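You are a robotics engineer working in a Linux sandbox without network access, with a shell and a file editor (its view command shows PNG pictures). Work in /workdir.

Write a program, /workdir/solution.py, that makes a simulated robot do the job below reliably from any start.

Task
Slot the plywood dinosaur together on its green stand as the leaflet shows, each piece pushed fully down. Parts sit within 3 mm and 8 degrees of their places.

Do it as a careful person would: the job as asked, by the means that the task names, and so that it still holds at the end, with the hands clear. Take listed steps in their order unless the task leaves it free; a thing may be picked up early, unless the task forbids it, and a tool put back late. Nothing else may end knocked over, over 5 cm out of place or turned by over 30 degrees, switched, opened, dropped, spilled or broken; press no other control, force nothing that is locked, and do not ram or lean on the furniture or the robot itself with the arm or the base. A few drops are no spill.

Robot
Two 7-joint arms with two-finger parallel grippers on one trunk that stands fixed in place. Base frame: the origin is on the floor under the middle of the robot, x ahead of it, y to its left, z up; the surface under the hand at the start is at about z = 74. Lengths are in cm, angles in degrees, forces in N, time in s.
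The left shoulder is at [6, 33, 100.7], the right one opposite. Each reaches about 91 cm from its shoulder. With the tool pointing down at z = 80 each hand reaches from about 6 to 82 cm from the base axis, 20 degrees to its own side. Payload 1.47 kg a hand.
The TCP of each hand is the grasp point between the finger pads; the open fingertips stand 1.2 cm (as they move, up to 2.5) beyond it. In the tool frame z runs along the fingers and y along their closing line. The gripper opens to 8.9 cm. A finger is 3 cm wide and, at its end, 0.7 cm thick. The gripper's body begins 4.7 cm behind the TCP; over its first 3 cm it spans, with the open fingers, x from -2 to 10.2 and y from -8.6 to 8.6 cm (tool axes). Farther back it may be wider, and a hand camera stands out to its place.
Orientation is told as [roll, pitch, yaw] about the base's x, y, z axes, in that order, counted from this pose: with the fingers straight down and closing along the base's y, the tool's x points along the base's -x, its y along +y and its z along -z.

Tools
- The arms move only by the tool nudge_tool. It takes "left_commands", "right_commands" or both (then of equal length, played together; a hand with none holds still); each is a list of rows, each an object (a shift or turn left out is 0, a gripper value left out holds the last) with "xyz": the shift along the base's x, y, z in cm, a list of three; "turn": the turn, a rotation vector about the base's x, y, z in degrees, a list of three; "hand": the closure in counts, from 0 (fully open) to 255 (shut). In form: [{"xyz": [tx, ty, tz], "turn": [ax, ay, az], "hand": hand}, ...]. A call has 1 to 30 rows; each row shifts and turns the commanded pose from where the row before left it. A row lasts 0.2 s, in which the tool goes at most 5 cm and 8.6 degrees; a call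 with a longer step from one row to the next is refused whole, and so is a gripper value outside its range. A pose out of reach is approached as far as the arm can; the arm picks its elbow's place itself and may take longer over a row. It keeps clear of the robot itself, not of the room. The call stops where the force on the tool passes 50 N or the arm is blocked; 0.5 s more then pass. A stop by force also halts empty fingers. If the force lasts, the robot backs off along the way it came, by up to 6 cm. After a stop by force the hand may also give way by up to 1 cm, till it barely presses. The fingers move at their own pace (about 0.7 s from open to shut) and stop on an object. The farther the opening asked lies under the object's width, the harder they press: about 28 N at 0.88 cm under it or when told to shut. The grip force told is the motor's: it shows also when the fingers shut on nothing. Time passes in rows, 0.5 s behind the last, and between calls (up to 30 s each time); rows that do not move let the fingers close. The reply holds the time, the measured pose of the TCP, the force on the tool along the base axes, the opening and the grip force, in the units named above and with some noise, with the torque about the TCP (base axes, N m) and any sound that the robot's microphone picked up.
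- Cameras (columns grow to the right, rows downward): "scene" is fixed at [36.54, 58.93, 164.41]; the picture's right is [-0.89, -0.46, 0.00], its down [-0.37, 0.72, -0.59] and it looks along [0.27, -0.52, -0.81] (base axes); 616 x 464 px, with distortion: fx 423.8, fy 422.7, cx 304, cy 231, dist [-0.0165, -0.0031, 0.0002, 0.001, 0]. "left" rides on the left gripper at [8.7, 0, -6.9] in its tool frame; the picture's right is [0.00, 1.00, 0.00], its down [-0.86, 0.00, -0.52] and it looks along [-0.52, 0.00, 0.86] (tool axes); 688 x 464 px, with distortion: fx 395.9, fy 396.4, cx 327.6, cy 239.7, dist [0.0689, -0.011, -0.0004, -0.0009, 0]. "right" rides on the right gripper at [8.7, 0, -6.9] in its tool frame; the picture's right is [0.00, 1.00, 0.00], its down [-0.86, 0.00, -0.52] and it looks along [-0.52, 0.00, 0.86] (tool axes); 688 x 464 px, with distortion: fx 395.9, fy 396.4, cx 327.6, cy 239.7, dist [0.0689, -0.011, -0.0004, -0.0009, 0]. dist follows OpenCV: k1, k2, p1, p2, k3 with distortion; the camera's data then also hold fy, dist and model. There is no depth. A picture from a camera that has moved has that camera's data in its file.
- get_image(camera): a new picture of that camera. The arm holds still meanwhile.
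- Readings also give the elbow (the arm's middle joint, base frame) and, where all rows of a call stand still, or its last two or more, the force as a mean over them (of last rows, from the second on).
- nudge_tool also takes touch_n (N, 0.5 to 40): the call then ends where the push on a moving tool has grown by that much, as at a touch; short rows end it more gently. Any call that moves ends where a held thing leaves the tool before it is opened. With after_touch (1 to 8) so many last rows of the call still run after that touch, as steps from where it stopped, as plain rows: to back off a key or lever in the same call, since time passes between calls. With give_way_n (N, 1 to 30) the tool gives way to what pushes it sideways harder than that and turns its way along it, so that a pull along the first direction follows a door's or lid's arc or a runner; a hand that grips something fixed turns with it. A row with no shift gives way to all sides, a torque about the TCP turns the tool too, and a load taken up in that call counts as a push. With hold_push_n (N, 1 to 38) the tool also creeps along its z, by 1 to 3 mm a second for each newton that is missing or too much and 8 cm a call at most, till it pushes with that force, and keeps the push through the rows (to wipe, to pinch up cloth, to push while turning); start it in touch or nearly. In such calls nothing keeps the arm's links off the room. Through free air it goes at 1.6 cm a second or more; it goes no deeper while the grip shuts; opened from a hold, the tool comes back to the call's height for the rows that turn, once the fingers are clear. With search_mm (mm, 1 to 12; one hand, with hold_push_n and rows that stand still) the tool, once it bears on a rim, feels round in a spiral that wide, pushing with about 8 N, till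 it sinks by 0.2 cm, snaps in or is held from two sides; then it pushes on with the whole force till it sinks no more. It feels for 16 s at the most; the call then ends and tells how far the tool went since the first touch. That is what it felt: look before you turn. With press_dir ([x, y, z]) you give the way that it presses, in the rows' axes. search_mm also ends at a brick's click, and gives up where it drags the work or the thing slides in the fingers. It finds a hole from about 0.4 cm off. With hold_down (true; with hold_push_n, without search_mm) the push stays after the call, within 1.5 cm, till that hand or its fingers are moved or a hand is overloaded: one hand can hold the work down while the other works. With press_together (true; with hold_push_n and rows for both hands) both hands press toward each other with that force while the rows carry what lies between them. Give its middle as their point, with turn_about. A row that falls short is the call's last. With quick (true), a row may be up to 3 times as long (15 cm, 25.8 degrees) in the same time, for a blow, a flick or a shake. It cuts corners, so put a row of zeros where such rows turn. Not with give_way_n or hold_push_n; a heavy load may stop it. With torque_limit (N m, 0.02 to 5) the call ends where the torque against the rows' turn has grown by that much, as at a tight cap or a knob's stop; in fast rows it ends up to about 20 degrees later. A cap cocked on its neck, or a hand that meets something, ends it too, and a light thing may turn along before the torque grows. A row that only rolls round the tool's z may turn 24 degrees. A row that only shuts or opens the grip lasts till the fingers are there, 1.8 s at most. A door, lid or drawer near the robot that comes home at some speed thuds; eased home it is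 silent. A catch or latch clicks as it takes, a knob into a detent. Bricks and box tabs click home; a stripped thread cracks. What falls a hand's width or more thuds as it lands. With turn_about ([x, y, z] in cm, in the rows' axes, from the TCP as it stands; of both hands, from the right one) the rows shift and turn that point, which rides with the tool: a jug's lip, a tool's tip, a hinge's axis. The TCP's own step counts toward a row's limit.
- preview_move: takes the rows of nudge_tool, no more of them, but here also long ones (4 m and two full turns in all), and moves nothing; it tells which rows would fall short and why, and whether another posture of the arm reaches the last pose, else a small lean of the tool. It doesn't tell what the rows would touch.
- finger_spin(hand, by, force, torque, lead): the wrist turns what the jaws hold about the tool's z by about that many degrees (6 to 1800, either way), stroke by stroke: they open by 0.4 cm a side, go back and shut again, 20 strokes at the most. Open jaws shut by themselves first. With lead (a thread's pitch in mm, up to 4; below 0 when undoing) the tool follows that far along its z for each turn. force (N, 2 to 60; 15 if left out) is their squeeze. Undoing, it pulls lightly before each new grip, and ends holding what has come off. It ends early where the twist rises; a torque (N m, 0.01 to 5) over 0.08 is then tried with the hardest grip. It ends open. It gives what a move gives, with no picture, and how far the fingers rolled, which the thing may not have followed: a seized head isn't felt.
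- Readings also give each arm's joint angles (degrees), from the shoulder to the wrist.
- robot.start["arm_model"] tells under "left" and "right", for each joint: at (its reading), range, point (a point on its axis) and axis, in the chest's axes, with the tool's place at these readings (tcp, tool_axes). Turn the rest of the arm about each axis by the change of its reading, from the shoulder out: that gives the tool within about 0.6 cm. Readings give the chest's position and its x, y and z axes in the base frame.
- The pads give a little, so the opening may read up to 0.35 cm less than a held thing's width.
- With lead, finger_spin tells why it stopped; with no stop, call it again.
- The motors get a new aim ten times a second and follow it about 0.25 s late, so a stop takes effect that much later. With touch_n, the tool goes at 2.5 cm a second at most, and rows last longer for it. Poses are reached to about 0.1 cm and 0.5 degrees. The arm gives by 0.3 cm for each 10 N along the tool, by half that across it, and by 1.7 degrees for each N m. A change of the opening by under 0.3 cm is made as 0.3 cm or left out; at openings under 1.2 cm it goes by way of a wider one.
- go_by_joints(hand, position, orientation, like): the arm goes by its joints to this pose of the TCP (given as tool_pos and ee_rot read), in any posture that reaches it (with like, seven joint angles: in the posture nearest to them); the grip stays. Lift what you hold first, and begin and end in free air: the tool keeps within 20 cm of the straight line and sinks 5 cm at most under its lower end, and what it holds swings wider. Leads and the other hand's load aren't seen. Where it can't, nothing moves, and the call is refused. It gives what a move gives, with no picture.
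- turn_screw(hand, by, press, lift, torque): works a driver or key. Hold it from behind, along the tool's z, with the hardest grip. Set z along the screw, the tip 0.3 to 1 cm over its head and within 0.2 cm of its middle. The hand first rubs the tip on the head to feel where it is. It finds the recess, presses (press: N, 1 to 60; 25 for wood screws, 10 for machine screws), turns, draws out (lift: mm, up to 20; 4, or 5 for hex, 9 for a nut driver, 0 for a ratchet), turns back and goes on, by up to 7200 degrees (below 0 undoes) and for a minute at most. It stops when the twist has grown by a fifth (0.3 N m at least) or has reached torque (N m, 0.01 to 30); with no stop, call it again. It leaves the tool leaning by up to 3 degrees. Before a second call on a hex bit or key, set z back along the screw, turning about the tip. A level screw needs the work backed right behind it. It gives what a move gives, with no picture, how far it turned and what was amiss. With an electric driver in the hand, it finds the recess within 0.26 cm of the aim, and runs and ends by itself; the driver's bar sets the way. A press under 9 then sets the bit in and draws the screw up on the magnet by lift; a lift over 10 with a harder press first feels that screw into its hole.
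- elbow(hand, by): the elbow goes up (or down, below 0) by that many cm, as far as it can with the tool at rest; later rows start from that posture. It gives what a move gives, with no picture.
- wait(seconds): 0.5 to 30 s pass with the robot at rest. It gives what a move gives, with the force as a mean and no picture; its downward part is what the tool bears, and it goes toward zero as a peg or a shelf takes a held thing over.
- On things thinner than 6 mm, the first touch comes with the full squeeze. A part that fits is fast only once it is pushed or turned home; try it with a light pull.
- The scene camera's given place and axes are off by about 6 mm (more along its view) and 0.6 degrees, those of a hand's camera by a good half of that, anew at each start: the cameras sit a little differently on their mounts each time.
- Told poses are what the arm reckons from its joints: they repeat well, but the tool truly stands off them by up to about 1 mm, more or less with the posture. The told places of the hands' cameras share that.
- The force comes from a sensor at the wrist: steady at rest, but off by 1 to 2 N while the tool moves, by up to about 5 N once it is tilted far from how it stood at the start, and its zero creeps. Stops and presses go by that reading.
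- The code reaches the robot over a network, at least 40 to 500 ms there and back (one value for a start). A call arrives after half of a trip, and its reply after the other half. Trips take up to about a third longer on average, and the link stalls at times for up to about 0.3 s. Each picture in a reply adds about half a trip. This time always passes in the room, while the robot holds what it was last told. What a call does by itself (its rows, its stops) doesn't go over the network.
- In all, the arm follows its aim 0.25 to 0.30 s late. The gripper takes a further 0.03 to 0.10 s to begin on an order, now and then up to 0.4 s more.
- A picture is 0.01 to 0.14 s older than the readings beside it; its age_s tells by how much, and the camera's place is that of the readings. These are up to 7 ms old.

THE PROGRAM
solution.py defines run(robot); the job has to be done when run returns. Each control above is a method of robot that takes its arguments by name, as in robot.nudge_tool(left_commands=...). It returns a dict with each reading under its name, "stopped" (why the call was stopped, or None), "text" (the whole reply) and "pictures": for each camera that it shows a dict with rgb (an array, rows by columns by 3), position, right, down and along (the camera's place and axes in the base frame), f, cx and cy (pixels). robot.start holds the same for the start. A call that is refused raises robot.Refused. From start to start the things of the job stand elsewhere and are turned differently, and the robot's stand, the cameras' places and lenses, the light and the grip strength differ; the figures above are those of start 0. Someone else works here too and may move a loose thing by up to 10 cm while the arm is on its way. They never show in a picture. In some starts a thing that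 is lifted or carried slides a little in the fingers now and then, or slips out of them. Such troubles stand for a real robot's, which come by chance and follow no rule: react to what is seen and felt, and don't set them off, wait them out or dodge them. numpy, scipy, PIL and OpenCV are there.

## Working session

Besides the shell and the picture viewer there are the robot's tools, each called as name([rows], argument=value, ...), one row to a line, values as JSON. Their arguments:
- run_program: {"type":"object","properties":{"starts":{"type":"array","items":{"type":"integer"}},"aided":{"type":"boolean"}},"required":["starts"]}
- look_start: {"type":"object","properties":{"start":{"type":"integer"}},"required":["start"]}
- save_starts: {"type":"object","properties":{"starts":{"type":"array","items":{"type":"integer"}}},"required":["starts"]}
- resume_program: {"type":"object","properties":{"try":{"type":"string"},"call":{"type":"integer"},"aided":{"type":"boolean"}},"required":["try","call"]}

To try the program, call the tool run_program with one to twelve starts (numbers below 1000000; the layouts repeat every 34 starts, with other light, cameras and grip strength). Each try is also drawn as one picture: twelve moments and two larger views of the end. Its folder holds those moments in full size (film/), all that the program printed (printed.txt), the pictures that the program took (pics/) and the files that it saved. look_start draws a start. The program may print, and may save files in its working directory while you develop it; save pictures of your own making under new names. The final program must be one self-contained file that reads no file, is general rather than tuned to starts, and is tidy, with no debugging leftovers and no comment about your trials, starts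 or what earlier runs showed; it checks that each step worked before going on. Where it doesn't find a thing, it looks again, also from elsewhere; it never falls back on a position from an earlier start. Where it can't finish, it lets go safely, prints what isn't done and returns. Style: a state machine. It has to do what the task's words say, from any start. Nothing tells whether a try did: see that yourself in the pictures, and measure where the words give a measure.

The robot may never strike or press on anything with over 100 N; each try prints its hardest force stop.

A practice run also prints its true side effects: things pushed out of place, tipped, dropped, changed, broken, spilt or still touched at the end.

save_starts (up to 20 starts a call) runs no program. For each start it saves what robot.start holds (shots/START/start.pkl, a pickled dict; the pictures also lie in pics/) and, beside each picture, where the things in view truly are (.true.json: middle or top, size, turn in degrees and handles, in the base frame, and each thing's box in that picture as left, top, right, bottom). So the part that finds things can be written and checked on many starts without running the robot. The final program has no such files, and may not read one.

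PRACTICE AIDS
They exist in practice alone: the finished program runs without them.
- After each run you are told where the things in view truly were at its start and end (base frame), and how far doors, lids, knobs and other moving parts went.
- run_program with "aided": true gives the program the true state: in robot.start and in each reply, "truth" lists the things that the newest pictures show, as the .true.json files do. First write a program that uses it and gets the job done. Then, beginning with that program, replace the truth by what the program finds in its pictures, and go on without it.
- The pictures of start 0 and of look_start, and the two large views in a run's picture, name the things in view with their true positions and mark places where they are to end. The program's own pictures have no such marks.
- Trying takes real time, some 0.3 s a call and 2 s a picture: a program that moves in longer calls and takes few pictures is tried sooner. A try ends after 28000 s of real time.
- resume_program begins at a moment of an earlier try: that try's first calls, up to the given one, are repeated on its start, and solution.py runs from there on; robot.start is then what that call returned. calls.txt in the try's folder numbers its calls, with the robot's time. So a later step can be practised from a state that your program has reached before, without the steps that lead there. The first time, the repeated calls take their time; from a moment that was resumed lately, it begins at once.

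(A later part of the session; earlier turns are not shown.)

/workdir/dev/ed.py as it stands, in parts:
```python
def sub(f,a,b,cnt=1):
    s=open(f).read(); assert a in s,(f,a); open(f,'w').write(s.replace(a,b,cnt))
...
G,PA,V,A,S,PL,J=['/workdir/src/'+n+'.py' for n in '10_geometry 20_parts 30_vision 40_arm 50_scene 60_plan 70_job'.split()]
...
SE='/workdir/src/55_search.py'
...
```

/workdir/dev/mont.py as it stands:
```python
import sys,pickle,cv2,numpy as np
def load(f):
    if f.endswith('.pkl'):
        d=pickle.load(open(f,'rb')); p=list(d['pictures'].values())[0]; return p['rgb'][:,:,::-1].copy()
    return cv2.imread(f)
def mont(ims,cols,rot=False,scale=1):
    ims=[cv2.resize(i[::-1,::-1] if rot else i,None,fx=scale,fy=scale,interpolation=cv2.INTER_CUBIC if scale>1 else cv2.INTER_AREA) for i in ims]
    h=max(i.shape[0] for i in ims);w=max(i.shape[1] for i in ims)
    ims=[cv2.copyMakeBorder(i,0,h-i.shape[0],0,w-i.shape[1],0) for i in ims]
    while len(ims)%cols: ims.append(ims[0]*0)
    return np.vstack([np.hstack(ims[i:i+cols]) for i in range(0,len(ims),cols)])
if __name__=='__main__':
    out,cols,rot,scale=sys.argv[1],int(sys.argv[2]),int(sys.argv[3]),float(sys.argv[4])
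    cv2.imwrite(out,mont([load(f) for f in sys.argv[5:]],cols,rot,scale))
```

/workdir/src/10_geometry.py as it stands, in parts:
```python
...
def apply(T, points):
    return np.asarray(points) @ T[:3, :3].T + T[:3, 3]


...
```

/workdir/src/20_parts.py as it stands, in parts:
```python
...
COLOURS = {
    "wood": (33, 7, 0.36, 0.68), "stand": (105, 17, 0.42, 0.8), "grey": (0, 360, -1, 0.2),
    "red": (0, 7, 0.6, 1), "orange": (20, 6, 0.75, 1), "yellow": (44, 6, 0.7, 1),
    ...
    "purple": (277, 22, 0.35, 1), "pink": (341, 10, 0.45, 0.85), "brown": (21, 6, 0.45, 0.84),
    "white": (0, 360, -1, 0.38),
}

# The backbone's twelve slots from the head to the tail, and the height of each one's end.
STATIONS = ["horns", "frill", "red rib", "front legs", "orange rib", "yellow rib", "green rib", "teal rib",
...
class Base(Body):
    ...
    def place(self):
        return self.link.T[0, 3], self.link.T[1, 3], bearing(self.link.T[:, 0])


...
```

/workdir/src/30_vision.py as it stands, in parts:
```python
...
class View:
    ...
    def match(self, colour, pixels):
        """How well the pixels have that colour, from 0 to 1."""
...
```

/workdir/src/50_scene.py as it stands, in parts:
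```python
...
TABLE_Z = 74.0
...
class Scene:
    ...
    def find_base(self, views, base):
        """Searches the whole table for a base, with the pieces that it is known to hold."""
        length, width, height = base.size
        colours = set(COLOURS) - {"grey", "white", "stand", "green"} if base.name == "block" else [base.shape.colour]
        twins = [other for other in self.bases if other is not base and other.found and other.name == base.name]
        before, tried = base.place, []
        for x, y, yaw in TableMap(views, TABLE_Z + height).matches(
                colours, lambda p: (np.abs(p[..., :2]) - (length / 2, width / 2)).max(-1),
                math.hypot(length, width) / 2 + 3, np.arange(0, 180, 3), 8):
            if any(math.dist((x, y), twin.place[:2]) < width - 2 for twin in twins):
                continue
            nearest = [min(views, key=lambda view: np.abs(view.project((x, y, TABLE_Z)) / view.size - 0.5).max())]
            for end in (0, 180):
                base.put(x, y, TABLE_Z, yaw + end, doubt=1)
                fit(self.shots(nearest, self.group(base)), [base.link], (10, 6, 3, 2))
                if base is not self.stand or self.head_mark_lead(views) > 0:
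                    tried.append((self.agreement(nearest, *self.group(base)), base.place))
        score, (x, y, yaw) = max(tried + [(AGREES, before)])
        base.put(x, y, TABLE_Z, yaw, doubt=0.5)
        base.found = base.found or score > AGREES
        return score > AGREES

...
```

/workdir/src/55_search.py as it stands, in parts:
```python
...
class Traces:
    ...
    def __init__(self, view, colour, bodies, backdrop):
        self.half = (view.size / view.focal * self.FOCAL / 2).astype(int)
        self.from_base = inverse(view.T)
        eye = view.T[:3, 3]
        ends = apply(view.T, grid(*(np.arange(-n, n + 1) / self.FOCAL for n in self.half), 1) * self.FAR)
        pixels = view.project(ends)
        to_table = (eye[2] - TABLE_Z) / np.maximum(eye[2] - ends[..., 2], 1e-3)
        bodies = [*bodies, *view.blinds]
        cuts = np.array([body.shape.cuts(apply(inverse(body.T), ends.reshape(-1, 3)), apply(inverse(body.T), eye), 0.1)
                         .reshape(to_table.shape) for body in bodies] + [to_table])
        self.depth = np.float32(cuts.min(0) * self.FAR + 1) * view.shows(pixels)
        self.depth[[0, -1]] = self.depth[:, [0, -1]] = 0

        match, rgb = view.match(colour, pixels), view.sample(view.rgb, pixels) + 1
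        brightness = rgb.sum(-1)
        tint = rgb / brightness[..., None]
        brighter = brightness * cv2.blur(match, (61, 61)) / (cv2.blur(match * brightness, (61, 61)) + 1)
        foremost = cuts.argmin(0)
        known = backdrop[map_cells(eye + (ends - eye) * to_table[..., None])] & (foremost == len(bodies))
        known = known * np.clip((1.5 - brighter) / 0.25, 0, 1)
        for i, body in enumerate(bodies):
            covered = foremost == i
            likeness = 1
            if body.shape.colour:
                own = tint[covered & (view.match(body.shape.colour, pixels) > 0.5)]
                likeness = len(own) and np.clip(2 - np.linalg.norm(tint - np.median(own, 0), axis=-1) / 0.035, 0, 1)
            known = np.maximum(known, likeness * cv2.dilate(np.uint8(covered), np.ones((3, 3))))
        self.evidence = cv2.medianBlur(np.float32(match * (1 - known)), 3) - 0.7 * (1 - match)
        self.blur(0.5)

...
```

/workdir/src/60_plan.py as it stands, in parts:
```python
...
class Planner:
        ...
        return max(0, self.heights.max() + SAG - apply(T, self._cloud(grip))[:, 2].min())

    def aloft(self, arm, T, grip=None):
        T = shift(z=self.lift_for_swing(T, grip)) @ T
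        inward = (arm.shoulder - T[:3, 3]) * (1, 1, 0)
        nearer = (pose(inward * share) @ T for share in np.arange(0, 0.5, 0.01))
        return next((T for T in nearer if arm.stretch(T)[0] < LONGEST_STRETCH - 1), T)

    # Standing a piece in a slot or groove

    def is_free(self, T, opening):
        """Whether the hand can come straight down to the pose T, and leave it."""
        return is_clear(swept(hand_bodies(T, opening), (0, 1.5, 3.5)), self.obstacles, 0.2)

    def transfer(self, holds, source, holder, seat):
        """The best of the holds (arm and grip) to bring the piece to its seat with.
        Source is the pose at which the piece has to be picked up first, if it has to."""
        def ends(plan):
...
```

```bash
cd /workdir && cat src/70_job.py; cat dev/hook.py dev/drop3.py dev/ed.py dev/sum.py
```

```text
# ---------------------------------------------------------------- the job

HOVER = 3.0
SURVEY_POINTS = ((60, -20), (45, -5), (42, 25), (60, 20), (60, 52))
MOST_SETBACKS = 8


class Job:
    """The state machine. Each state does one step, checks it, and returns the next state."""

    def __init__(self, robot):
        self.robot = robot
        self.arms = [Arm(robot, "left"), Arm(robot, "right")]
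        self.scene = Scene()
        self.plan = None
        self.views, self.tried = [], []
        self.setbacks = self.jams = 0

    def run(self):
        state = self.get_ready
        while state:
            try:
                state = state()
            except (Trouble, self.robot.Refused) as trouble:
                state = self.recover(trouble)

    def recover(self, trouble):
        print(f"Setback: {trouble}.")
        self.setbacks += 1
        for piece in self.scene.pieces:
            if piece.holder in self.arms and not piece.holder.holding:
                piece.lose()
        if self.setbacks <= MOST_SETBACKS:
            return self.withdraw
        return self.set_down if self.setbacks <= MOST_SETBACKS + 2 else self.report

    # States that find things

    def get_ready(self):
        for arm in self.arms:
            arm.rise(max(0.5, self.resting(arm)[2, 3] - arm.T[2, 3]))
            self.rest(arm)
        return self.survey

    def withdraw(self):
        for arm in self.arms:
            if not arm.holding and gap(arm.T, self.resting(arm))[0] > 2:
                arm.set_opening(min(max(arm.opening + 0.4, RELEASE_OPENING), FULL_OPENING))
                arm.advance(-STANDOFF, step=1.5)
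        return self.survey

    def survey(self):
        scene, self.views = self.scene, []
        for x, y in SURVEY_POINTS:
            self.views += self.look_at(np.array([x, y, TABLE_Z]), 50, [(180, 25), (None, 60)])
        for base in scene.bases:
            if not (base.found and scene.agreement(self.views, base) > 0.6 or scene.find_base(self.views, base) or base.found):
                raise Trouble(f"the {base.name} was not found")
        return self.take_stock

    def take_stock(self):
        """Looks closely at each base: for the cameras' mounts, the bases' places and the pieces on them."""
        scene = self.scene
        views = {base: self.look_around(apply(base.link.T, (0, 0, 4)))
                 for base in sorted(scene.bases, key=lambda base: -base.place[1])}
        close = sum(views.values(), [])
        self.views += close
        cameras = [arm.mount_error for arm in self.arms] + [view.chain[0] for view in close]
        fit([shot for base in views for shot in scene.shots(views[base], [base])],
            cameras + [base.link for base in scene.bases], (8, 5, 3))
        for piece in sorted(scene.pieces, key=lambda piece: -piece.shape.radius):
            if not piece.link:
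                scene.find_stored(close, piece)
        resting = scene.bodies(without=[self.load()])
        fit(scene.shots(close, resting), cameras + [body.link for body in resting], (3, 2))
        if not scene.backdrop:
            scene.note_backdrop(self.views)
        if not self.load():
            scene.forget_missing(self.views, scene.pieces)
        return self.choose

    def search(self):
        scene = self.scene
        piece = next(piece for piece in scene.pieces if not piece.holder)
        _, T = Search(scene, self.views, piece).result(piece.last_seen)
        point = apply(T, piece.shape.middle)
        views = self.look_around(point)
        if len(views) < 3:
            views += [view for view in self.views if view.shows(view.project(point))]
        score, T = Search(scene, views, piece).result(point)
        if score < AGREES + 0.1:
            raise Trouble(f"the {piece.name} was not found")
        scene.note_found(piece, T)
        return self.choose

    # States that decide

    def choose(self):
        scene = self.scene
        if self.load():
            return self.choose_seat
        if any(not piece.holder for piece in scene.pieces):
            return self.search
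        if scene.group(scene.table)[1:]:
            return self.gather
        if not scene.unmounted():
            return self.inspect
        piece, *later = scene.unmounted()
        for other in later * (piece is scene.backbone):
            planner = Planner(scene, self.arms, other)
            self.plan = planner.is_under_backbone(other.T, margin=0.8) and planner.relay(planner.top_holds(), other.T)
            if self.plan:
                return self.pick
        planner = Planner(scene, self.arms, piece)
        self.plan = planner.direct(planner.top_holds(), piece.T) or planner.relay(planner.top_holds(), piece.T)
        if not self.plan:
            raise Trouble(f"no hand can fetch the {piece.name}")
        return self.pick

    def choose_seat(self):
        """A held piece goes onto the dinosaur, or else into a groove or the other hand for a new grip."""
        piece = self.load()
        planner, grip = self.planner_for(piece.holder)
        holds = [(piece.holder, grip)]
        is_due = piece is self.scene.unmounted()[0] and self.jams < 3
        self.plan = is_due and planner.direct(holds) or planner.relay(holds)
        return self.carry if self.plan else self.hand_over

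    # States that take hold of a piece

    def pick(self):
        _, piece, arm, grip, _, _ = self.plan
        self.rest(self.other(arm))
        self.travel(arm, piece.T @ grip.T)
        arm.set_opening(grip.opening)
        if self.scene.refit([arm.look()], piece.holder) < AGREES:
            raise Trouble(f"the {piece.name} is no longer where it was")
        target = upright(piece.T) @ grip.T
        self.come_down(arm, target)
        arm.settle(target, (0, 0, 0))
        self.take(arm, piece, upright(piece.T), grip)
        if not arm.rise(2, touch_n=10):
            raise Trouble(f"the {piece.name} sticks in its groove")
        return self.carry

    def gather(self):
        scene = self.scene
        piece = scene.group(scene.table)[1]
        for arm in self.arms:
            self.rest(arm)
        rescues = itertools.islice(Planner(scene, self.arms, piece).rescues(self.tried), 30)
        for arm, grip, way_out in rescues:
            if arm.has_posture_for(piece.T @ grip.T):
                break
        else:
            raise Trouble(f"no hand can get at the {piece.name}")
        self.tried.append(piece.T @ grip.T)
        self.travel(arm, piece.T @ grip.T @ shift(z=-STANDOFF))
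        arm.set_opening(grip.opening)
        self.come_down(arm, piece.T @ grip.T @ shift(z=-STANDOFF))
        scene.refit_piece([arm.look()], piece)
        lengthening = tip_length(grip.width) - tip_length(grip.opening)
        target = piece.T @ grip.T @ shift(z=lengthening)
        arm.settle(target @ shift(z=-STANDOFF), (0, 0, STANDOFF))
        arm.move(target @ shift(z=0.6 * (grip.width > PLY)), step=0.25, touch_n=3)
        if (inverse(arm.T) @ target)[2, 3] > 0.4:
            raise Trouble(f"the fingers met something beside the {piece.name}")
        if lengthening > FINEST_SHIFT:
            arm.advance(-lengthening)
        self.take(arm, piece, piece.T, grip)
        if not arm.move(pose(way_out) @ arm.T, touch_n=8):
            arm.move(target, touch_n=3)
            arm.let_go(grip.opening)
            raise Trouble(f"the {piece.name} is caught")
        return self.choose

    def hand_over(self):
        scene, piece = self.scene, self.load()
        giver, taker = piece.holder, self.other(piece.holder)
        planner, held = self.planner_for(giver)
        grip = planner.second_grip(giver, taker)
        if not grip:
            raise Trouble(f"the {piece.name} offers no grip to the other hand")
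        taker.set_opening(FULL_OPENING)
        for T in planner.meetings(giver, taker, grip)[:24:3]:
            self.rest(taker)
            if self.swing(giver, T @ held.T) and self.swing(taker, T @ grip.T @ shift(z=-12)):
                if taker.can_follow([T @ grip.T]):
                    break
        else:
            raise Trouble("the hands cannot meet")
        piece.link.reset(piece.link.T, LOOSE)
        for standoff in (STANDOFF, 0):
            if scene.refit_piece([taker.look(), giver.look()], piece) < AGREES:
                raise Trouble(f"the {piece.name} is not seen in the hand")
            taker.set_opening(grip.opening + 0.6)
            target = piece.T @ grip.T @ shift(z=-standoff)
            if not taker.move(target @ shift(z=1 - STANDOFF), target, touch_n=5):
                raise Trouble(f"the {taker.side} hand ran into the {piece.name}")
            taker.settle(target, (0, 0, 0))
        self.take(taker, piece, piece.T, grip)
        giver.let_go(min(giver.opening + 1, FULL_OPENING))
        giver.advance(-2 * STANDOFF, step=1.5)
        self.rest(giver)
        return self.choose

    # States that put a piece in its seat

    def carry(self):
        _, _, arm, _, holder, _ = self.plan
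        self.rest(self.other(arm))
        self.travel(arm, shift(z=self.stroke() + HOVER) @ self.aim())
        if self.scene.refit([arm.look()], holder) < AGREES:
            raise Trouble(f"the {holder.name} is no longer where it was")
        return self.align

    def align(self):
        _, piece, arm, _, holder, seat = self.plan
        hover = shift(z=self.stroke() + HOVER)
        self.come_down(arm, hover @ self.aim())
        watcher = self.watch(apply(hover @ holder.link.T @ seat, (0, 1, 0)))
        views = [arm.look(), watcher.look()]
        self.scene.refit(views, holder)
        self.scene.find_in_hand(views, piece)
        if self.scene.refit(views, holder, held=piece) < AGREES:
            raise Trouble(f"the {holder.name} is no longer where it was")
        if self.scene.agreement(views, piece) < AGREES:
            raise Trouble(f"the {piece.name} is not seen in the hand")
        return self.insert

    def insert(self):
        _, piece, arm, _, holder, seat = self.plan
        target = self.aim()
        entry = shift(z=self.stroke() + 0.5) @ target
        arm.move(entry, step=1)
        arm.settle(entry, apply(piece.link.T, (0, 1, 0)))
        lined_up = arm.T

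        def short():
            return arm.T[2, 3] - target[2, 3]

        arm.rise(-short() - 1, step=0.3, touch_n=5)
        for x, z in ((0, 0), (1, 0), (-1, 0), (0, 1), (0, -1)):
            if short() > 0.25:
                aside = pose((holder.link.T @ seat)[:3, :3] @ (x, 0, z) * 0.13)
                arm.move(shift(z=arm.T[2, 3] - lined_up[2, 3] + 0.3) @ aside @ lined_up)
                arm.rise(-short() - 1, step=0.3, touch_n=11 if short() < self.stroke() - 0.5 else 5)
        if short() < 0.25:
            return self.release
        self.jams += 1
        arm.rise(self.stroke() + HOVER - short(), step=1)
        if self.jams % 3 == 0:
            raise Trouble(f"the {piece.name} does not go in")
        return self.align

    def release(self):
        _, piece, arm, _, holder, seat = self.plan
        scene = self.scene
        arm.let_go(RELEASE_OPENING)
        piece.attach(holder, seat, IN_PLACE if holder is scene.stand else IN_GROOVE)
        arm.rise(piece.bite + 3, step=1)
        views = [arm.look(), self.other(arm).look()]
        scene.refit(views, holder)
        if scene.forget_missing(views, [piece]):
            raise Trouble(f"the {piece.name} is not seen in its seat")
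        if holder is scene.stand:
            self.setbacks, self.tried = 0, []
        return self.choose

    # States that end the job

    def inspect(self):
        scene = self.scene
        views = self.look_around(apply(scene.stand.T, (0, 0, 10)))
        if scene.refit(views, scene.stand) < AGREES:
            raise Trouble("the stand is no longer where it was")
        if scene.forget_missing(views, scene.pieces):
            raise Trouble("not every piece is seen in its place")
        return self.set_down

    def set_down(self):
        """Lays what a hand still holds on the clearest spot between the bases, and takes both hands away."""
        piece = self.load()
        if piece:
            arm = piece.holder
            planner, _ = self.planner_for(arm)
            self.rest(self.other(arm))
            self.travel(arm, pose(planner.clearest_spot(arm), self.resting(arm)[:3, :3]))
            arm.rise(TABLE_Z - arm.T[2, 3], touch_n=3)
            arm.let_go(min(arm.opening + 1.5, FULL_OPENING))
            piece.lose()
        for arm in self.arms:
            self.rest(arm)
        return self.report

    def report(self):
        undone = ", ".join(piece.name for piece in self.scene.unmounted())
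        print(f"Not mounted: {undone}." if undone else "All pieces are mounted.")

    # Helpers

    def other(self, arm):
        return self.arms[arm is self.arms[0]]

    def load(self):
        return next((piece for piece in self.scene.pieces if piece.holder in self.arms), None)

    def planner_for(self, arm):
        """A planner for the arm's ways, and the grip that it has on its load, if any."""
        load = self.load() if arm.holding else None
        return Planner(self.scene, self.arms, load), load and Grip(0, inverse(load.link.T))

    def aim(self):
        """The tool's pose at which the held piece is in its seat."""
        _, piece, _, _, holder, seat = self.plan
        return holder.link.T @ seat @ inverse(piece.link.T)

    def stroke(self):
        return self.plan.piece.stroke if self.plan.holder is self.scene.stand else 1.4

    def take(self, arm, piece, T, grip):
        """Shuts the fingers on the piece, which is at the pose T."""
        held = inverse(arm.T) @ T
        if not arm.grasp(grip.width):
            arm.set_opening(grip.opening)
            raise Trouble(f"the fingers missed the {piece.name}")
        piece.attach(arm, clamped(held) if grip.width == PLY else held, IN_HAND)
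        self.jams = 0

    # Moving about

    @staticmethod
    def resting(arm):
        return shift(arm.shoulder[0] + 48, arm.shoulder[1] + 22 * arm.sign, TABLE_Z + 36) @ turn("z", 180) @ DOWN

    @staticmethod
    def follow(arm, poses, **options):
        if max(gap(arm.T, poses[-1])) > 0.6 and not arm.move(*poses, **options):
            raise Trouble(f"the {arm.side} hand was stopped on its way")

    @staticmethod
    def come_down(arm, target):
        arm.move(shift(z=arm.T[2, 3] - target[2, 3]) @ target)
        if not arm.move(target, touch_n=6):
            raise Trouble(f"the {arm.side} hand met something on its way down")

    def travel(self, arm, target):
        """Goes over everything to a pose straight above the target."""
        planner, grip = self.planner_for(arm)
        route = planner.route(arm, arm.T, target, grip)
        above = route or planner.route(arm, target, target, grip)
        if not above:
            raise Trouble(f"the {arm.side} hand does not reach its aim")
        if route and arm.joints[5] > 25:
            self.follow(arm, route[:1], step=2)
            if arm.can_follow(route):
                self.follow(arm, route)
        if (max(gap(arm.T, above[-1])) > 1.5 or arm.is_wound_up()) and not self.swing(arm, above[-1]):
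            raise Trouble(f"the {arm.side} hand did not get to its aim")

    def swing(self, arm, target):
        """Goes to a target in free air by the joints, high over everything; False where it can't."""
        planner, grip = self.planner_for(arm)
        start, end = planner.aloft(arm, arm.T, grip), planner.aloft(arm, target, grip)
        self.follow(arm, planner.route(arm, arm.T, start, grip) or [start])
        if not arm.move_by_joints(end):
            return False
        self.follow(arm, planner.route(arm, end, target, grip) or [target])
        return True

    def rest(self, arm):
        if math.dist(arm.T[:2, 3], self.resting(arm)[:2, 3]) > 2 and not self.swing(arm, self.resting(arm)):
            self.travel(arm, self.resting(arm))

    # Looking

    def look_at(self, point, distance, sights):
        """A free hand's view of the point from the first sight that it reaches, in a list that is else empty.
        A sight is a heading (None: from the shoulder) and a tilt; each setback brings other headings."""
        arm = min(self.arms, key=lambda arm: (arm.holding, math.dist(arm.shoulder, point)))
        self.rest(self.other(arm))
        for heading, tilt in sights:
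            heading = bearing(point - arm.shoulder) + 180 if heading is None else heading
            target = arm.sighting(point, distance, heading + (0, 15, -15)[self.setbacks % 3], tilt)
            if arm.reaches(target, spare=1) and self.swing(arm, target):
                arm.set_opening(FULL_OPENING)
                return [arm.look()]
        return []

    def look_around(self, point):
        arm = min(self.arms, key=lambda arm: (arm.holding, math.dist(arm.shoulder, point)))
        ahead = bearing(point - arm.shoulder) + 180
        sides = ([(90, 0), (ahead + 45, 60)], [(ahead, 30)], [(ahead, 0), (ahead, 60)], [(270, 0), (ahead - 45, 60)])
        return [view for sights in sides for view in self.look_at(point, 36, sights)]

    def watch(self, point):
        """Brings the free hand's camera to where it sees the face of the held piece."""
        _, _, arm, _, holder, seat = self.plan
        watcher = self.other(arm)
        ahead = bearing(point - watcher.shoulder)
        normal = bearing((holder.link.T @ seat)[:, 2])
        options = []
        for swing, tilt, distance in itertools.product(range(-40, 41, 10), (65, 75), (30, 36, 42, 50, 60)):
            target = watcher.sighting(point, distance, ahead + swing + 180, tilt)
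            askew = abs(wrap(2 * (ahead + swing - normal))) / 2
            if watcher.reaches(target, spare=5) and watcher.room(target, arm) > 18:
                options.append(((askew / 30) ** 2 + (swing / 40) ** 2 + distance / 10 - tilt / 20, target))
        watcher.set_opening(FULL_OPENING)
        for _, target in by_cost(options)[self.setbacks % 3 + self.jams % 3:16:2]:
            if gap(watcher.T, target)[0] < 3 or self.swing(watcher, target):
                break
        return watcher


def run(robot):
    Job(robot).run()

# ======== dev hook
import pickle, time, traceback
np.set_printoptions(precision=2,suppress=True,linewidth=200)
_log=open('log.txt','w')
import re
def LOG(*a): print(re.sub(r'np.float64|array','',' '.join(map(str,a))),file=_log,flush=True)
def chg(l):
    c=l.change*l.sigma; return np.r_[c[:3],np.degrees(c[3:])]
def six(T): return np.r_[T[:3,3],np.degrees(rot_vector(T[:3,:3]))]
class Spy:
    def __init__(s,r): s.r=r; s.start=r.start; s.Refused=r.Refused; s.n=0; s.t=0; s.truth={}; s.last=None
    def __getattr__(s,name):
        def f(**k):
            try: rep=getattr(s.r,name)(**k)
            except s.Refused as e: LOG('      # refused',name,str(e)[:200],np.round(k.get('position',0))); raise
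            s.n+=1; s.t=rep.get('time_s',s.t); s.last=rep
            extra=[l for l in rep['text'].split('\n') if l and not l.startswith(('left_','right_','time_s','chest','every row')) and 'joints allow' not in l and 'changed by as much' not in l]
            if extra and name!='get_image': LOG('      #',s.n,name,' | '.join(extra)[:400])
            for t in rep.get('truth') or []:
                key=(t['name'],tuple(t['size']),t['centre'][1]>20 if 'block' in t['name'] else 0); o=s.truth.get(key)
                if o and any(w in t['name'] for w in('stand','block','batten')) and (math.dist(o['centre'],t['centre'])>.25 or abs(o['yaw']-t['yaw'])>1.5): LOG('   !!! MOVED',s.n,t['name'],o['centre'],o['yaw'],'->',t['centre'],t['yaw'])
                elif o and t.get('tilt',0)>8 and math.dist(o['centre'],t['centre'])>.25: LOG('   !!! TILTED',s.n,t)
                s.truth[key]=t
            return rep
        return f
def draw(shot,scale=1,gam=.7):
    v=shot[0]; im=np.clip(255*(v.rgb[:,:,::-1]/255)**gam,0,255).astype(np.uint8); im=cv2.resize(im,None,fx=scale,fy=scale,interpolation=cv2.INTER_CUBIC)
    for e in edges_in([shot],2):
        er,w=e.errors(1.)
        for q,k,o in zip(e.pixels,w,e.outline):
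            cv2.circle(im,tuple(np.round(((q+.5)*scale-.5)*16).astype(int).tolist()),12,((0,255,0) if o else (255,255,0)) if k>.4 else ((0,0,255) if o else (255,0,255)),-1,cv2.LINE_AA,4)
    return im
def after(cls,name):
    def deco(g):
        old=getattr(cls,name)
        def new(*a,**k):
            r=old(*a,**k); g(r,*a,**k); return r
        new.__name__=name; setattr(cls,name,new)
    return deco
@after(Arm,'look')
def _(v,arm): v.name=f'{SPY.n:03d}_{arm.side}'
@after(Scene,'refit')
def _(r,sc,views,base,held=None,**k):
    LOG('    refit',[v.name for v in views],base.name,round(r,2),chg(base.link),*[('cam',chg(v.chain[0])) for v in views[1:]])
    if held: LOG('      held',[round(sc.agreement([v],held),2) for v in views],chg(held.link))
    for v in views: cv2.imwrite(f'ov_{v.name}.jpg',draw(sc.shots([v],sc.group(base)+[held]*bool(held))[0],1.25),[cv2.IMWRITE_JPEG_QUALITY,80])
@after(Scene,'refit_piece')
def _(r,sc,views,p):
    LOG('    refit_piece',[v.name for v in views],[round(sc.agreement([v],p),2) for v in views],chg(p.link))
    for v in views: cv2.imwrite(f'ov_{v.name}.jpg',draw(sc.shots([v],[p])[0],1.25),[cv2.IMWRITE_JPEG_QUALITY,80])
@after(Scene,'find_base')
def _(r,sc,views,base): LOG('    find_base',base.name,r,np.array(base.place))
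@after(Scene,'find_stored')
def _(r,sc,views,p): LOG('    find_stored',p.name,p.holder and (p.holder.name,p.T[:3,3],round(sc.agreement(views,p),2)))
@after(Scene,'forget_missing')
def _(r,sc,views,ps): LOG('    seen',np.array([sc.agreement(views,p) for p in ps if p.holder or p in r]),*(['NOTE missing']+[p.name for p in r] if r else []))
def truth_of(p):
    w,h=(p.shape.high-p.shape.low)[:2]
    return min((t for t in SPY.truth.values() if min(t['size'])<1),key=lambda t:abs(max(t['size'][:2])-w)+abs(t['size'][2]-h),default=dict(centre=[0,0,0],tilt=0))
@after(Scene,'note_found')
def _(r,sc,p,T): t=truth_of(p); LOG('    NOTE found',p.name,p.holder.name,p.middle.round(0),'tilt',t['tilt'],'err',round(math.dist(p.middle,t['centre']),1))
@after(Search,'result')
def _(r,se,near): LOG('    search',len(se.views),round(r[0],2),apply(r[1],se.piece.shape.middle),truth_of(se.piece)['centre'])
_fih=Scene.find_in_hand
def fih(sc,views,p):
    T=p.link.T; _fih(sc,views,p); d=six(inverse(T)@p.link.T)
    if np.abs(d[:2]).max()>.5 or abs(d[5])>3: LOG('    NOTE slid',d[[0,1,5]])
Scene.find_in_hand=fih
@after(Job,'take_stock')
def _(r,j): LOG('    mounts',[chg(a.mount_error) for a in j.arms],[np.array(b.place) for b in j.scene.bases])
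def gtxt(g): return f'w{g.width:.1f} at {apply(g.T,(0,0,2))[:2].round(1)} dir {g.T[:3,2].round(1)}'
def showplan(r,j):
    p=j.plan
    if r in(j.pick,j.carry): LOG('  PLAN',p.piece.name,p.arm.side,p.holder.name,'cost',round(p.cost,1),gtxt(p.grip))
after(Job,'choose')(showplan); after(Job,'choose_seat')(showplan)
@after(Arm,'grasp')
def _(r,a,w): LOG('    grasp',a.side,round(w,2),a.opening,a.force,'lean',round(math.degrees(math.acos(min(1,-a.T[2,2])))))
@after(Job,'take')
def _(r,j,a,p,T,g):
    if STATE!='pick': LOG('    NOTE took',a.side[0],gtxt(g),'lean',round(math.degrees(math.acos(min(1,-a.T[2,2])))))
PICS=[]
@after(Arm,'look')
def _(v,a): v.raw=(a.side,SPY.last['pictures'][a.side],a.T,a.opening); PICS.append(v.raw); del PICS[:-4]
def save(j,tag,pics=()):
    S=j.scene; Hs=S.bases+[S.table]+j.arms
    pics=[(s,dict(p,rgb=cv2.imencode('.png',np.asarray(p['rgb']))[1]),T,o) for s,p,T,o in pics]
    pickle.dump(dict(pics=pics,white={a.side:a.white for a in j.arms},me={a.side:a.mount_error.T for a in j.arms},bases=[b.place for b in S.bases],backdrop=S.backdrop if pics else {},
        pieces={p.name:(Hs.index(p.holder),p.link.T) for p in S.pieces if p.holder},lost={p.name:p.last_seen for p in S.pieces if not p.holder},truth=list(SPY.truth.values()),piece=None,
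        arms=[(a.T,a.opening,a.holding) for a in j.arms],tried=j.tried),open(f'state_{tag}.pkl','wb'))
STATE=''
def _run(self):
    global STATE
    state=self.get_ready
    while state:
        t0=time.process_time(); STATE=state.__name__; LOG(f'[{SPY.n} {SPY.t:.0f}s]',STATE)
        if STATE in('gather','hand_over'): save(self,f'{SPY.n:04d}_{STATE}')
        try: state=state()
        except (Trouble,SPY.Refused) as e:
            LOG('  TROUBLE',e); LOG('      arms',[(six(a.T),a.joints,a.opening) for a in self.arms])
            if STATE=='search': save(self,f'{SPY.n:04d}_lost',[v.raw for v in self.views]+PICS)
            state=self.recover(e)
        if time.process_time()-t0>15: LOG('    cpu',round(time.process_time()-t0,1))
Job.run=_run
def run(robot):
    global SPY,JOB
    SPY=Spy(robot); JOB=Job(SPY)
    try: JOB.run()
    except Exception: LOG(traceback.format_exc()[-1500:]); print('CRASH')
_ins=Job.insert
def insert(j):
    global SHORT
    SHORT=[]; p=j.plan
    try: return _ins(j)
    finally: LOG('    INSERT',p.piece.name,six(inverse(p.holder.link.T@p.seat)@p.piece.T),'shorts',np.array(SHORT),'NOTE'*(len(SHORT)>2))
Job.insert=insert
@after(Arm,'rise')
def _(r,a,by,**k):
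    if STATE=='insert' and by<0: SHORT.append(a.T[2,3]-JOB.aim()[2,3])
import random
P_DROP={'wood':.35}; MOST_SETBACKS=4
RND=random.Random(); DONE=set(); EXTRA=[]
_print=print
def print(*a): LOG('    print',*a)
_carry=Job.carry
def carry(j):
    _,piece,arm,_,holder,_=j.plan
    if piece in DONE or RND.random()>P_DROP.get(piece.shape.colour,.45):
        DONE.add(piece); return _carry(j)
    DONE.add(piece)
    planner,grip=j.planner_for(arm); aim=shift(z=j.stroke()+HOVER)@j.aim(); route=planner.route(arm,arm.T,aim,grip)
    if not route: return _carry(j)
    rows=arm._rows(route,2.5,8)[:28]
    k=int(len(rows)*RND.random()); rows=rows[:k+2]; rows[k]['hand']=215
    LOG('    NOTE DROP',piece.name)
    SPY.nudge_tool(**{arm.side+'_commands':rows}); SPY.nudge_tool(**{arm.side+'_commands':[{'xyz':[0,0,1.5]}]*2}); arm.nudge([{'hand':255}])
    return j.carry
Job.carry=carry
_bodies=Scene.bodies
Scene.bodies=lambda s,without=(): _bodies(s,without)+[b for b in EXTRA if b not in without]
_sd=Job.set_down
def set_down(j):
    S=j.scene; bad=j.load() or next((p for p in S.pieces if p.holder in(None,S.table)),None) or (S.unmounted() or [None])[0]
    r=_sd(j)
    if bad is None or bad.shape.colour=='wood': return r
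    LOG('    NOTE GAVE UP',bad.name); S.pieces.remove(bad); j.setbacks=0
    if bad.holder: EXTRA.append(bad)
    return j.choose
Job.set_down=set_down
def sub(f,a,b,cnt=1):
    s=open(f).read(); assert a in s,(f,a); open(f,'w').write(s.replace(a,b,cnt))
def between(f,a,b,new):
    s=open(f).read(); i=s.index(a); j=s.index(b,i) if b else len(s); open(f,'w').write(s[:i]+new+s[j:])
G,PA,V,A,S,PL,J=['/workdir/src/'+n+'.py' for n in '10_geometry 20_parts 30_vision 40_arm 50_scene 60_plan 70_job'.split()]
H='/workdir/dev/hook.py'
SE='/workdir/src/55_search.py'
GR='/workdir/src/58_grips.py'
import sys,re,glob
for d in sorted(glob.glob(f'runs/{sys.argv[1]}*')):
    L=open(d+'/log.txt').read().split('\n'); print('==',d); cur=''
    for l in L:
        nums=[float(x) for x in re.findall(r'-?\d+\.\d*',l)]
        if 'PLAN' in l: cur=' '.join(l.split()[1:5])
        if l.startswith('['): st=re.sub(r' \d+s\]','',l[1:])
        bad=any(k in l for k in('TROUBLE','MOVED','Error','Traceback','NOTE','cpu','print Not','print All'))
        if '#' in l: bad=not any(k in l for k in('touch','thud','preview_move'))
        if ' held' in l and len(nums)>=8: bad|=min(nums[:2])<.5
        if 'refit' in l: bad|=nums[0]<.55
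        if 'INSERT' in l and bad: l='INSERT '+cur+l[l.index('shorts')+6:-5]
        if 'seen [' in l: bad|=min(nums)<.5
        if 'PLAN' in l and 'stand' not in l: bad=True; l='park '+cur
        if 'find_stored' in l: bad|='None' in l or nums[-1]<.5
        if bad: print(' ',st,'|',re.sub(r'\s+',' ',l).replace('NOTE ','')[:200].strip())
    print('   end',st,cur)
```

```bash
cd /workdir && cat dev/t_search.py dev/t_rescue.py dev/dumps.py dev/lib.py; ls runs | tail -20; ls runs/017_start8 | head -40
```

```text
from dumps import *
import time
def run(dirn,only=None):
    d,S0,V0,_=load(dirn+'/drop_00.pkl'); t0=time.time(); S0.note_backdrop(V0); print(time.time()-t0); del V0
    fallen={}; table=Base('table',S0.stand.shape,np.eye(4),(0,0,0)); ims=[]
    for f in sorted(glob.glob(dirn+'/drop_*.pkl'))[1:]:
        tag=f[14:-4].replace('/drop','')
        d,S,V,p=load(f); S.backdrop=S0.backdrop; t=d['true']
        for q in S.pieces:
            if not q.holder and q is not p:
                q0=S0.pieces[S.pieces.index(q)]
                if q.name in fallen:
                    if fallen[q.name] is not None: q.attach(table,fallen[q.name],LOOSE)
                else: q.attach(S.bases[S0.bases.index(q0.holder)],q0.link.T,IN_GROOVE)
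        t0=time.process_time(); se=Search(S,V,p); t1=time.process_time(); a,T=se.result(d['at']); t2=time.process_time()
        sc=se.scores(T[None])[0]; i=0; c=apply(T,p.shape.middle)
        fallen[p.name]=T if a>.3 else None
        tilt=math.degrees(math.acos(np.clip(T[2,1],-1,1))); err=math.dist(c,t['centre'])
        print(tag,p.name,len(V),f'agree {a:.2f} score {sc:.2f} rank {i} err {err:.2f} tilt {tilt:.0f}/{t["tilt"]} t {t1-t0:.1f}+{t2-t1:.1f}','<<<' if err>.4 or abs(tilt-t['tilt'])>4 else '',flush=True)
        pickle.dump(fallen,open(f[:-4].replace('drop','found')+'.pk','wb'))
        row=[crop(V[k],draw((V[k],[Body(p.shape,Link(T))],se.others),2),t['centre'],max(9,p.shape.radius),190) for k in(-1,-2)]
        ev=se.traces[-2].evidence; row.append(crop(V[-2],cv2.resize(np.uint8(np.repeat(110+140*ev[...,None],3,2)),tuple(V[-2].size)),t['centre'],max(9,p.shape.radius),190))
        cv2.putText(row[0],tag,(2,12),0,.45,(255,255,255)); cv2.imwrite(f'view/s_{tag}.png',np.hstack(row))
for s in sys.argv[1:]: run('runs/'+s)
from dumps import *
import time,types
st=pickle.load(open('shots/0/start.pkl','rb'))
for dirn in sys.argv[1:]:
  for f in sorted(glob.glob(f'runs/{dirn}/found_*.pk')):
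    d=pickle.load(open(f.replace('found','drop')+'l','rb')); T=pickle.load(open(f,'rb'))[d['piece']]
    if T is None or d['true']['centre'][2]<70: continue
    j=Job(types.SimpleNamespace(start=st)); S=j.scene
    for b,(x,y,yaw) in zip(S.bases,d['bases']): b.put(x,y,74,yaw,.5); b.found=True
    for p in S.pieces:
        if p.name==d['piece']: piece=p; p.attach(S.table,T,AT_REST)
        elif p.name in d['pieces']: i,X=d['pieces'][p.name]; p.attach(S.bases[i],X,IN_GROOVE)
    t=time.time(); r=next(Planner(S,j.arms,piece).rescues([]),None); out=f'{time.time()-t:.1f}s'
    if r:
        arm,g,w=r; X=piece.T@g.T; out+=f' {arm.side[0]} cost {g.cost:.1f} w {g.width:.1f} at {apply(g.T,(0,0,2))[:2].round(1)} lean {math.degrees(math.acos(min(1,-X[2,2]))):.0f} out {w.round(0)}'
        arm.link.reset(X,(0,)*6); arm.opening=g.width; arm.holding=True; piece.attach(arm,inverse(g.T),IN_HAND)
        t=time.time(); P,h=j.planner_for(arm)
        if P.direct([(arm,h)]): out+=' direct'
        elif P.relay([(arm,h)]): out+=' relay'
        else:
            g2=P.second_grip(arm,j.other(arm))
            out+=' NO2' if not g2 else f' 2nd {apply(g2.T,(0,0,1.5))[:2].round(1)} {"C" if is_centred(g2,piece) else "flank"} meet {len(P.meetings(arm,j.other(arm),g2))}'
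        out+=f' {time.time()-t:.1f}s'
    else: out+=' NONE'
    print(f[14:-3].replace('/found',''),piece.name,piece.middle.round(0),d['true']['tilt'],out,flush=True)
from lib import *
def load(f):
    d=pickle.load(open(f,'rb')); S=Scene()
    for b,(x,y,yaw) in zip(S.bases,d['bases']): b.put(x,y,74,yaw,.5); b.found=True
    for p in S.pieces:
        if p.name in d['pieces']: i,T=d['pieces'][p.name]; p.attach(S.bases[i],T,IN_GROOVE)
    V=[]
    for side,p,T,op in d['pics']:
        p=dict(p)
        if p['rgb'].ndim<3: p['rgb']=cv2.imdecode(p['rgb'],1)
        V.append(View(p,(Link(camera_pose(p),(.06,)*6),Link(d['me'][side])),d['white'][side],finger_bodies(T,op)))
    return d,S,V,next((p for p in S.pieces if p.name==d['piece']),None)
def crop(v,im,pt,r=9,size=200):
    c=v.project(np.array(pt,float)); k=im.shape[0]/v.size[1]; h=int(k*r*v.focal[0]/math.dist(pt,v.T[:3,3]))
    return cv2.resize(cv2.getRectSubPix(im,(2*h,2*h),tuple(map(float,np.clip(c,0,v.size-1)*k))),(size,size),interpolation=cv2.INTER_AREA)
def plain(v): return np.clip(255*(v.rgb[:,:,::-1]/255)**.8,0,255).astype(np.uint8)
if __name__=='__main__':
    ims=[]
    for f in sorted(glob.glob('runs/017*/drop_*.pkl')):
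        if f.endswith('00.pkl'): continue
        d=pickle.load(open(f,'rb')); t=d['true']
        if t['centre'][2]<70 or (t['tilt']<3 and abs(t['foot_top_z'][0]-74.8)<.3): continue
        d,S,V,p=load(f); v=V[-2]; im=crop(v,plain(v),t['centre'],max(9,p.shape.radius),190); cv2.putText(im,f[14:-4].replace('/drop',''),(2,12),0,.45,(255,255,255)); ims.append(im)
    cv2.imwrite('view/a.png',mont(ims,8))
import sys,glob,os,json,pickle
sys.path.insert(0,'/workdir/dev')
for _f in sorted(glob.glob('/workdir/src/*.py')): exec(compile(open(_f).read(),_f,'exec'))
from mont import mont
np.set_printoptions(precision=3,suppress=True,linewidth=170)
def loadpic(f):
    if f.endswith('.pkl'): return list(pickle.load(open(f,'rb'))['pictures'].values())[0]
    p=json.load(open(f[:-4]+'.json')); p['rgb']=cv2.imread(f)[:,:,::-1].copy(); return p
def draw(shot,scale=1,gam=.7):
    v=shot[0]; im=np.clip(255*(v.rgb[:,:,::-1]/255)**gam,0,255).astype(np.uint8); im=cv2.resize(im,None,fx=scale,fy=scale,interpolation=cv2.INTER_CUBIC)
    for e in edges_in([shot],2):
        er,w=e.errors(1.)
        for q,k,o in zip(e.pixels,w,e.outline):
            cv2.circle(im,tuple(np.round(((q+.5)*scale-.5)*16).astype(int).tolist()),14,((0,255,0) if o else (255,255,0)) if k>.4 else ((0,0,255) if o else (255,0,255)),-1,cv2.LINE_AA,4)
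    return im
def show(T):
    return f"{T[:3,3].round(2)} {Rotation.from_matrix(T[:3,:3]).as_euler('xyz',degrees=True).round(2)}"
def chg(l): 
    c=l.change*l.sigma; return np.r_[c[:3],np.degrees(c[3:])]
013_start7
014_start4
015_start22
015_start32
015_start4
015_start7
016_start2
016_start22
016_start3
016_start5
016_start6
016_start7
016_start8
016_start9
017_start22
017_start5
017_start6
017_start7
017_start8
017_start9
calls.txt
drop_00.pkl
drop_05.pkl
drop_06.pkl
drop_07.pkl
drop_08.pkl
drop_10.pkl
drop_12.pkl
drop_13.pkl
film
film.png
found_05.pk
found_06.pk
found_07.pk
found_08.pk
found_10.pk
found_12.pk
found_13.pk
log.txt
ov_049_left.jpg
ov_057_left.jpg
ov_068_left.jpg
ov_078_left.jpg
ov_084_left.jpg
ov_085_right.jpg
ov_090_left.jpg
ov_091_right.jpg
ov_097_left.jpg
ov_105_left.jpg
ov_116_left.jpg
ov_130_left.jpg
ov_160_left.jpg
ov_185_left.jpg
ov_219_left.jpg
ov_247_left.jpg
ov_254_left.jpg
ov_276_left.jpg
ov_287_left.jpg
ov_293_left.jpg
ov_294_right.jpg
```

```bash
cd /workdir && export OMP_NUM_THREADS=1 OPENBLAS_NUM_THREADS=1 && python3 - <<'E'
exec(open('dev/ed.py').read())
sub(SE,"""        self.evidence = cv2.medianBlur(np.float32(match * (1 - known)), 3) - 0.7 * (1 - match)
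""","""        mismatch = 1 - np.maximum(match, 0.8 * view.match(IN_SHADE.get(colour, colour), pixels))
        self.evidence = cv2.medianBlur(np.float32(match * (1 - known)), 3) - 0.7 * mismatch
""")
sub(PA,"""    "white": (0, 360, -1, 0.38),
}
""","""    "white": (0, 360, -1, 0.38),
}
IN_SHADE = {"white": "wood"}
""")
sub(PA,''' "grey": (0, 360, -1, 0.2),''','')
sub(S,'{"grey", "white", "stand", "green"}','{"white", "stand", "green"}')
sub(PL,"""    # Standing a piece in a slot or groove
""","""    def clearest_spot(self, arm):
        \"\"\"The point of the table, between the bases and near the arm's shoulder, that is farthest from everything.\"\"\"
        taken = np.vstack([apply(body.T, body.shape.points[::5])[:, :2] for body in self.obstacles])
        spots = np.vstack([np.linspace(a.place[:2], b.place[:2], 20) for a, b in itertools.combinations(self.scene.bases, 2)])
        room = np.linalg.norm(spots[:, None] - taken, axis=-1).min(1)
        return np.append(spots[(room * (np.linalg.norm(spots - arm.shoulder[:2], axis=1) < 60)).argmax()], TABLE_Z)

    # Standing a piece in a slot or groove
""")
E
python3 dev/t_search.py 017_start8; grep -l horns runs/017*/log.txt; grep -n "DROP\|horns" runs/017*/log.txt | grep -i "drop" | grep horns
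```

```text
3.453423023223877
8_05 red rib 7 agree 0.94 score 1.88 rank 0 err 0.07 tilt 1/1 t 2.2+3.6 
8_06 teal rib 7 agree 0.90 score 3.75 rank 0 err 0.06 tilt 85/85 t 2.3+3.5 
8_07 green rib 8 agree 0.89 score 2.12 rank 0 err 0.11 tilt 0/0 t 2.5+3.8 
8_08 yellow rib 7 agree 0.89 score 1.62 rank 0 err 0.10 tilt 138/138 t 2.1+3.4 
8_10 purple rib 5 agree 0.92 score 1.33 rank 0 err 0.08 tilt 0/0 t 1.4+2.6 
8_12 horns 7 agree 0.54 score 0.18 rank 0 err 22.50 tilt 158/1 t 2.1+18.4 <<<
8_13 frill 8 agree 0.92 score 3.00 rank 0 err 0.04 tilt 106/106 t 2.6+3.8 
runs/017_start22/log.txt
runs/017_start5/log.txt
runs/017_start6/log.txt
runs/017_start7/log.txt
runs/017_start8/log.txt
runs/017_start9/log.txt
runs/017_start7/log.txt:130:NOTE drop horns 9 [71.16 47.21 94.86] [69.9, 51.1, 80.2] -96.0 1
runs/017_start8/log.txt:159:NOTE drop horns 7 [53.55 52.85 94.92] [52.3, 56.7, 78.8] -94.0 1
```

```bash
cd /workdir && export OMP_NUM_THREADS=1 OPENBLAS_NUM_THREADS=1 && cat dev/ev.py && python3 dev/ev.py 017_8_12
```

```text
from dumps import *
ims=[]
for tag in sys.argv[1:]:
    r,s,k=tag.split('_'); dirn=f'runs/{r}_start{s}'
    d,S0,V0,_=load(dirn+'/drop_00.pkl'); S0.note_backdrop(V0); del V0
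    d,S,V,p=load(f'{dirn}/drop_{k}.pkl'); S.backdrop=S0.backdrop
    V=[V[i] for i in (0,1,-3,-2,-1)]; se=Search(S,V,p)
    ims+=[cv2.resize(plain(v),(300,200),interpolation=cv2.INTER_AREA) for v in V]+[cv2.resize(np.uint8(np.repeat(110+140*t.evidence[...,None],3,2)),(300,200)) for t in se.traces]
cv2.imwrite('view/a.png',mont(ims,5))
```

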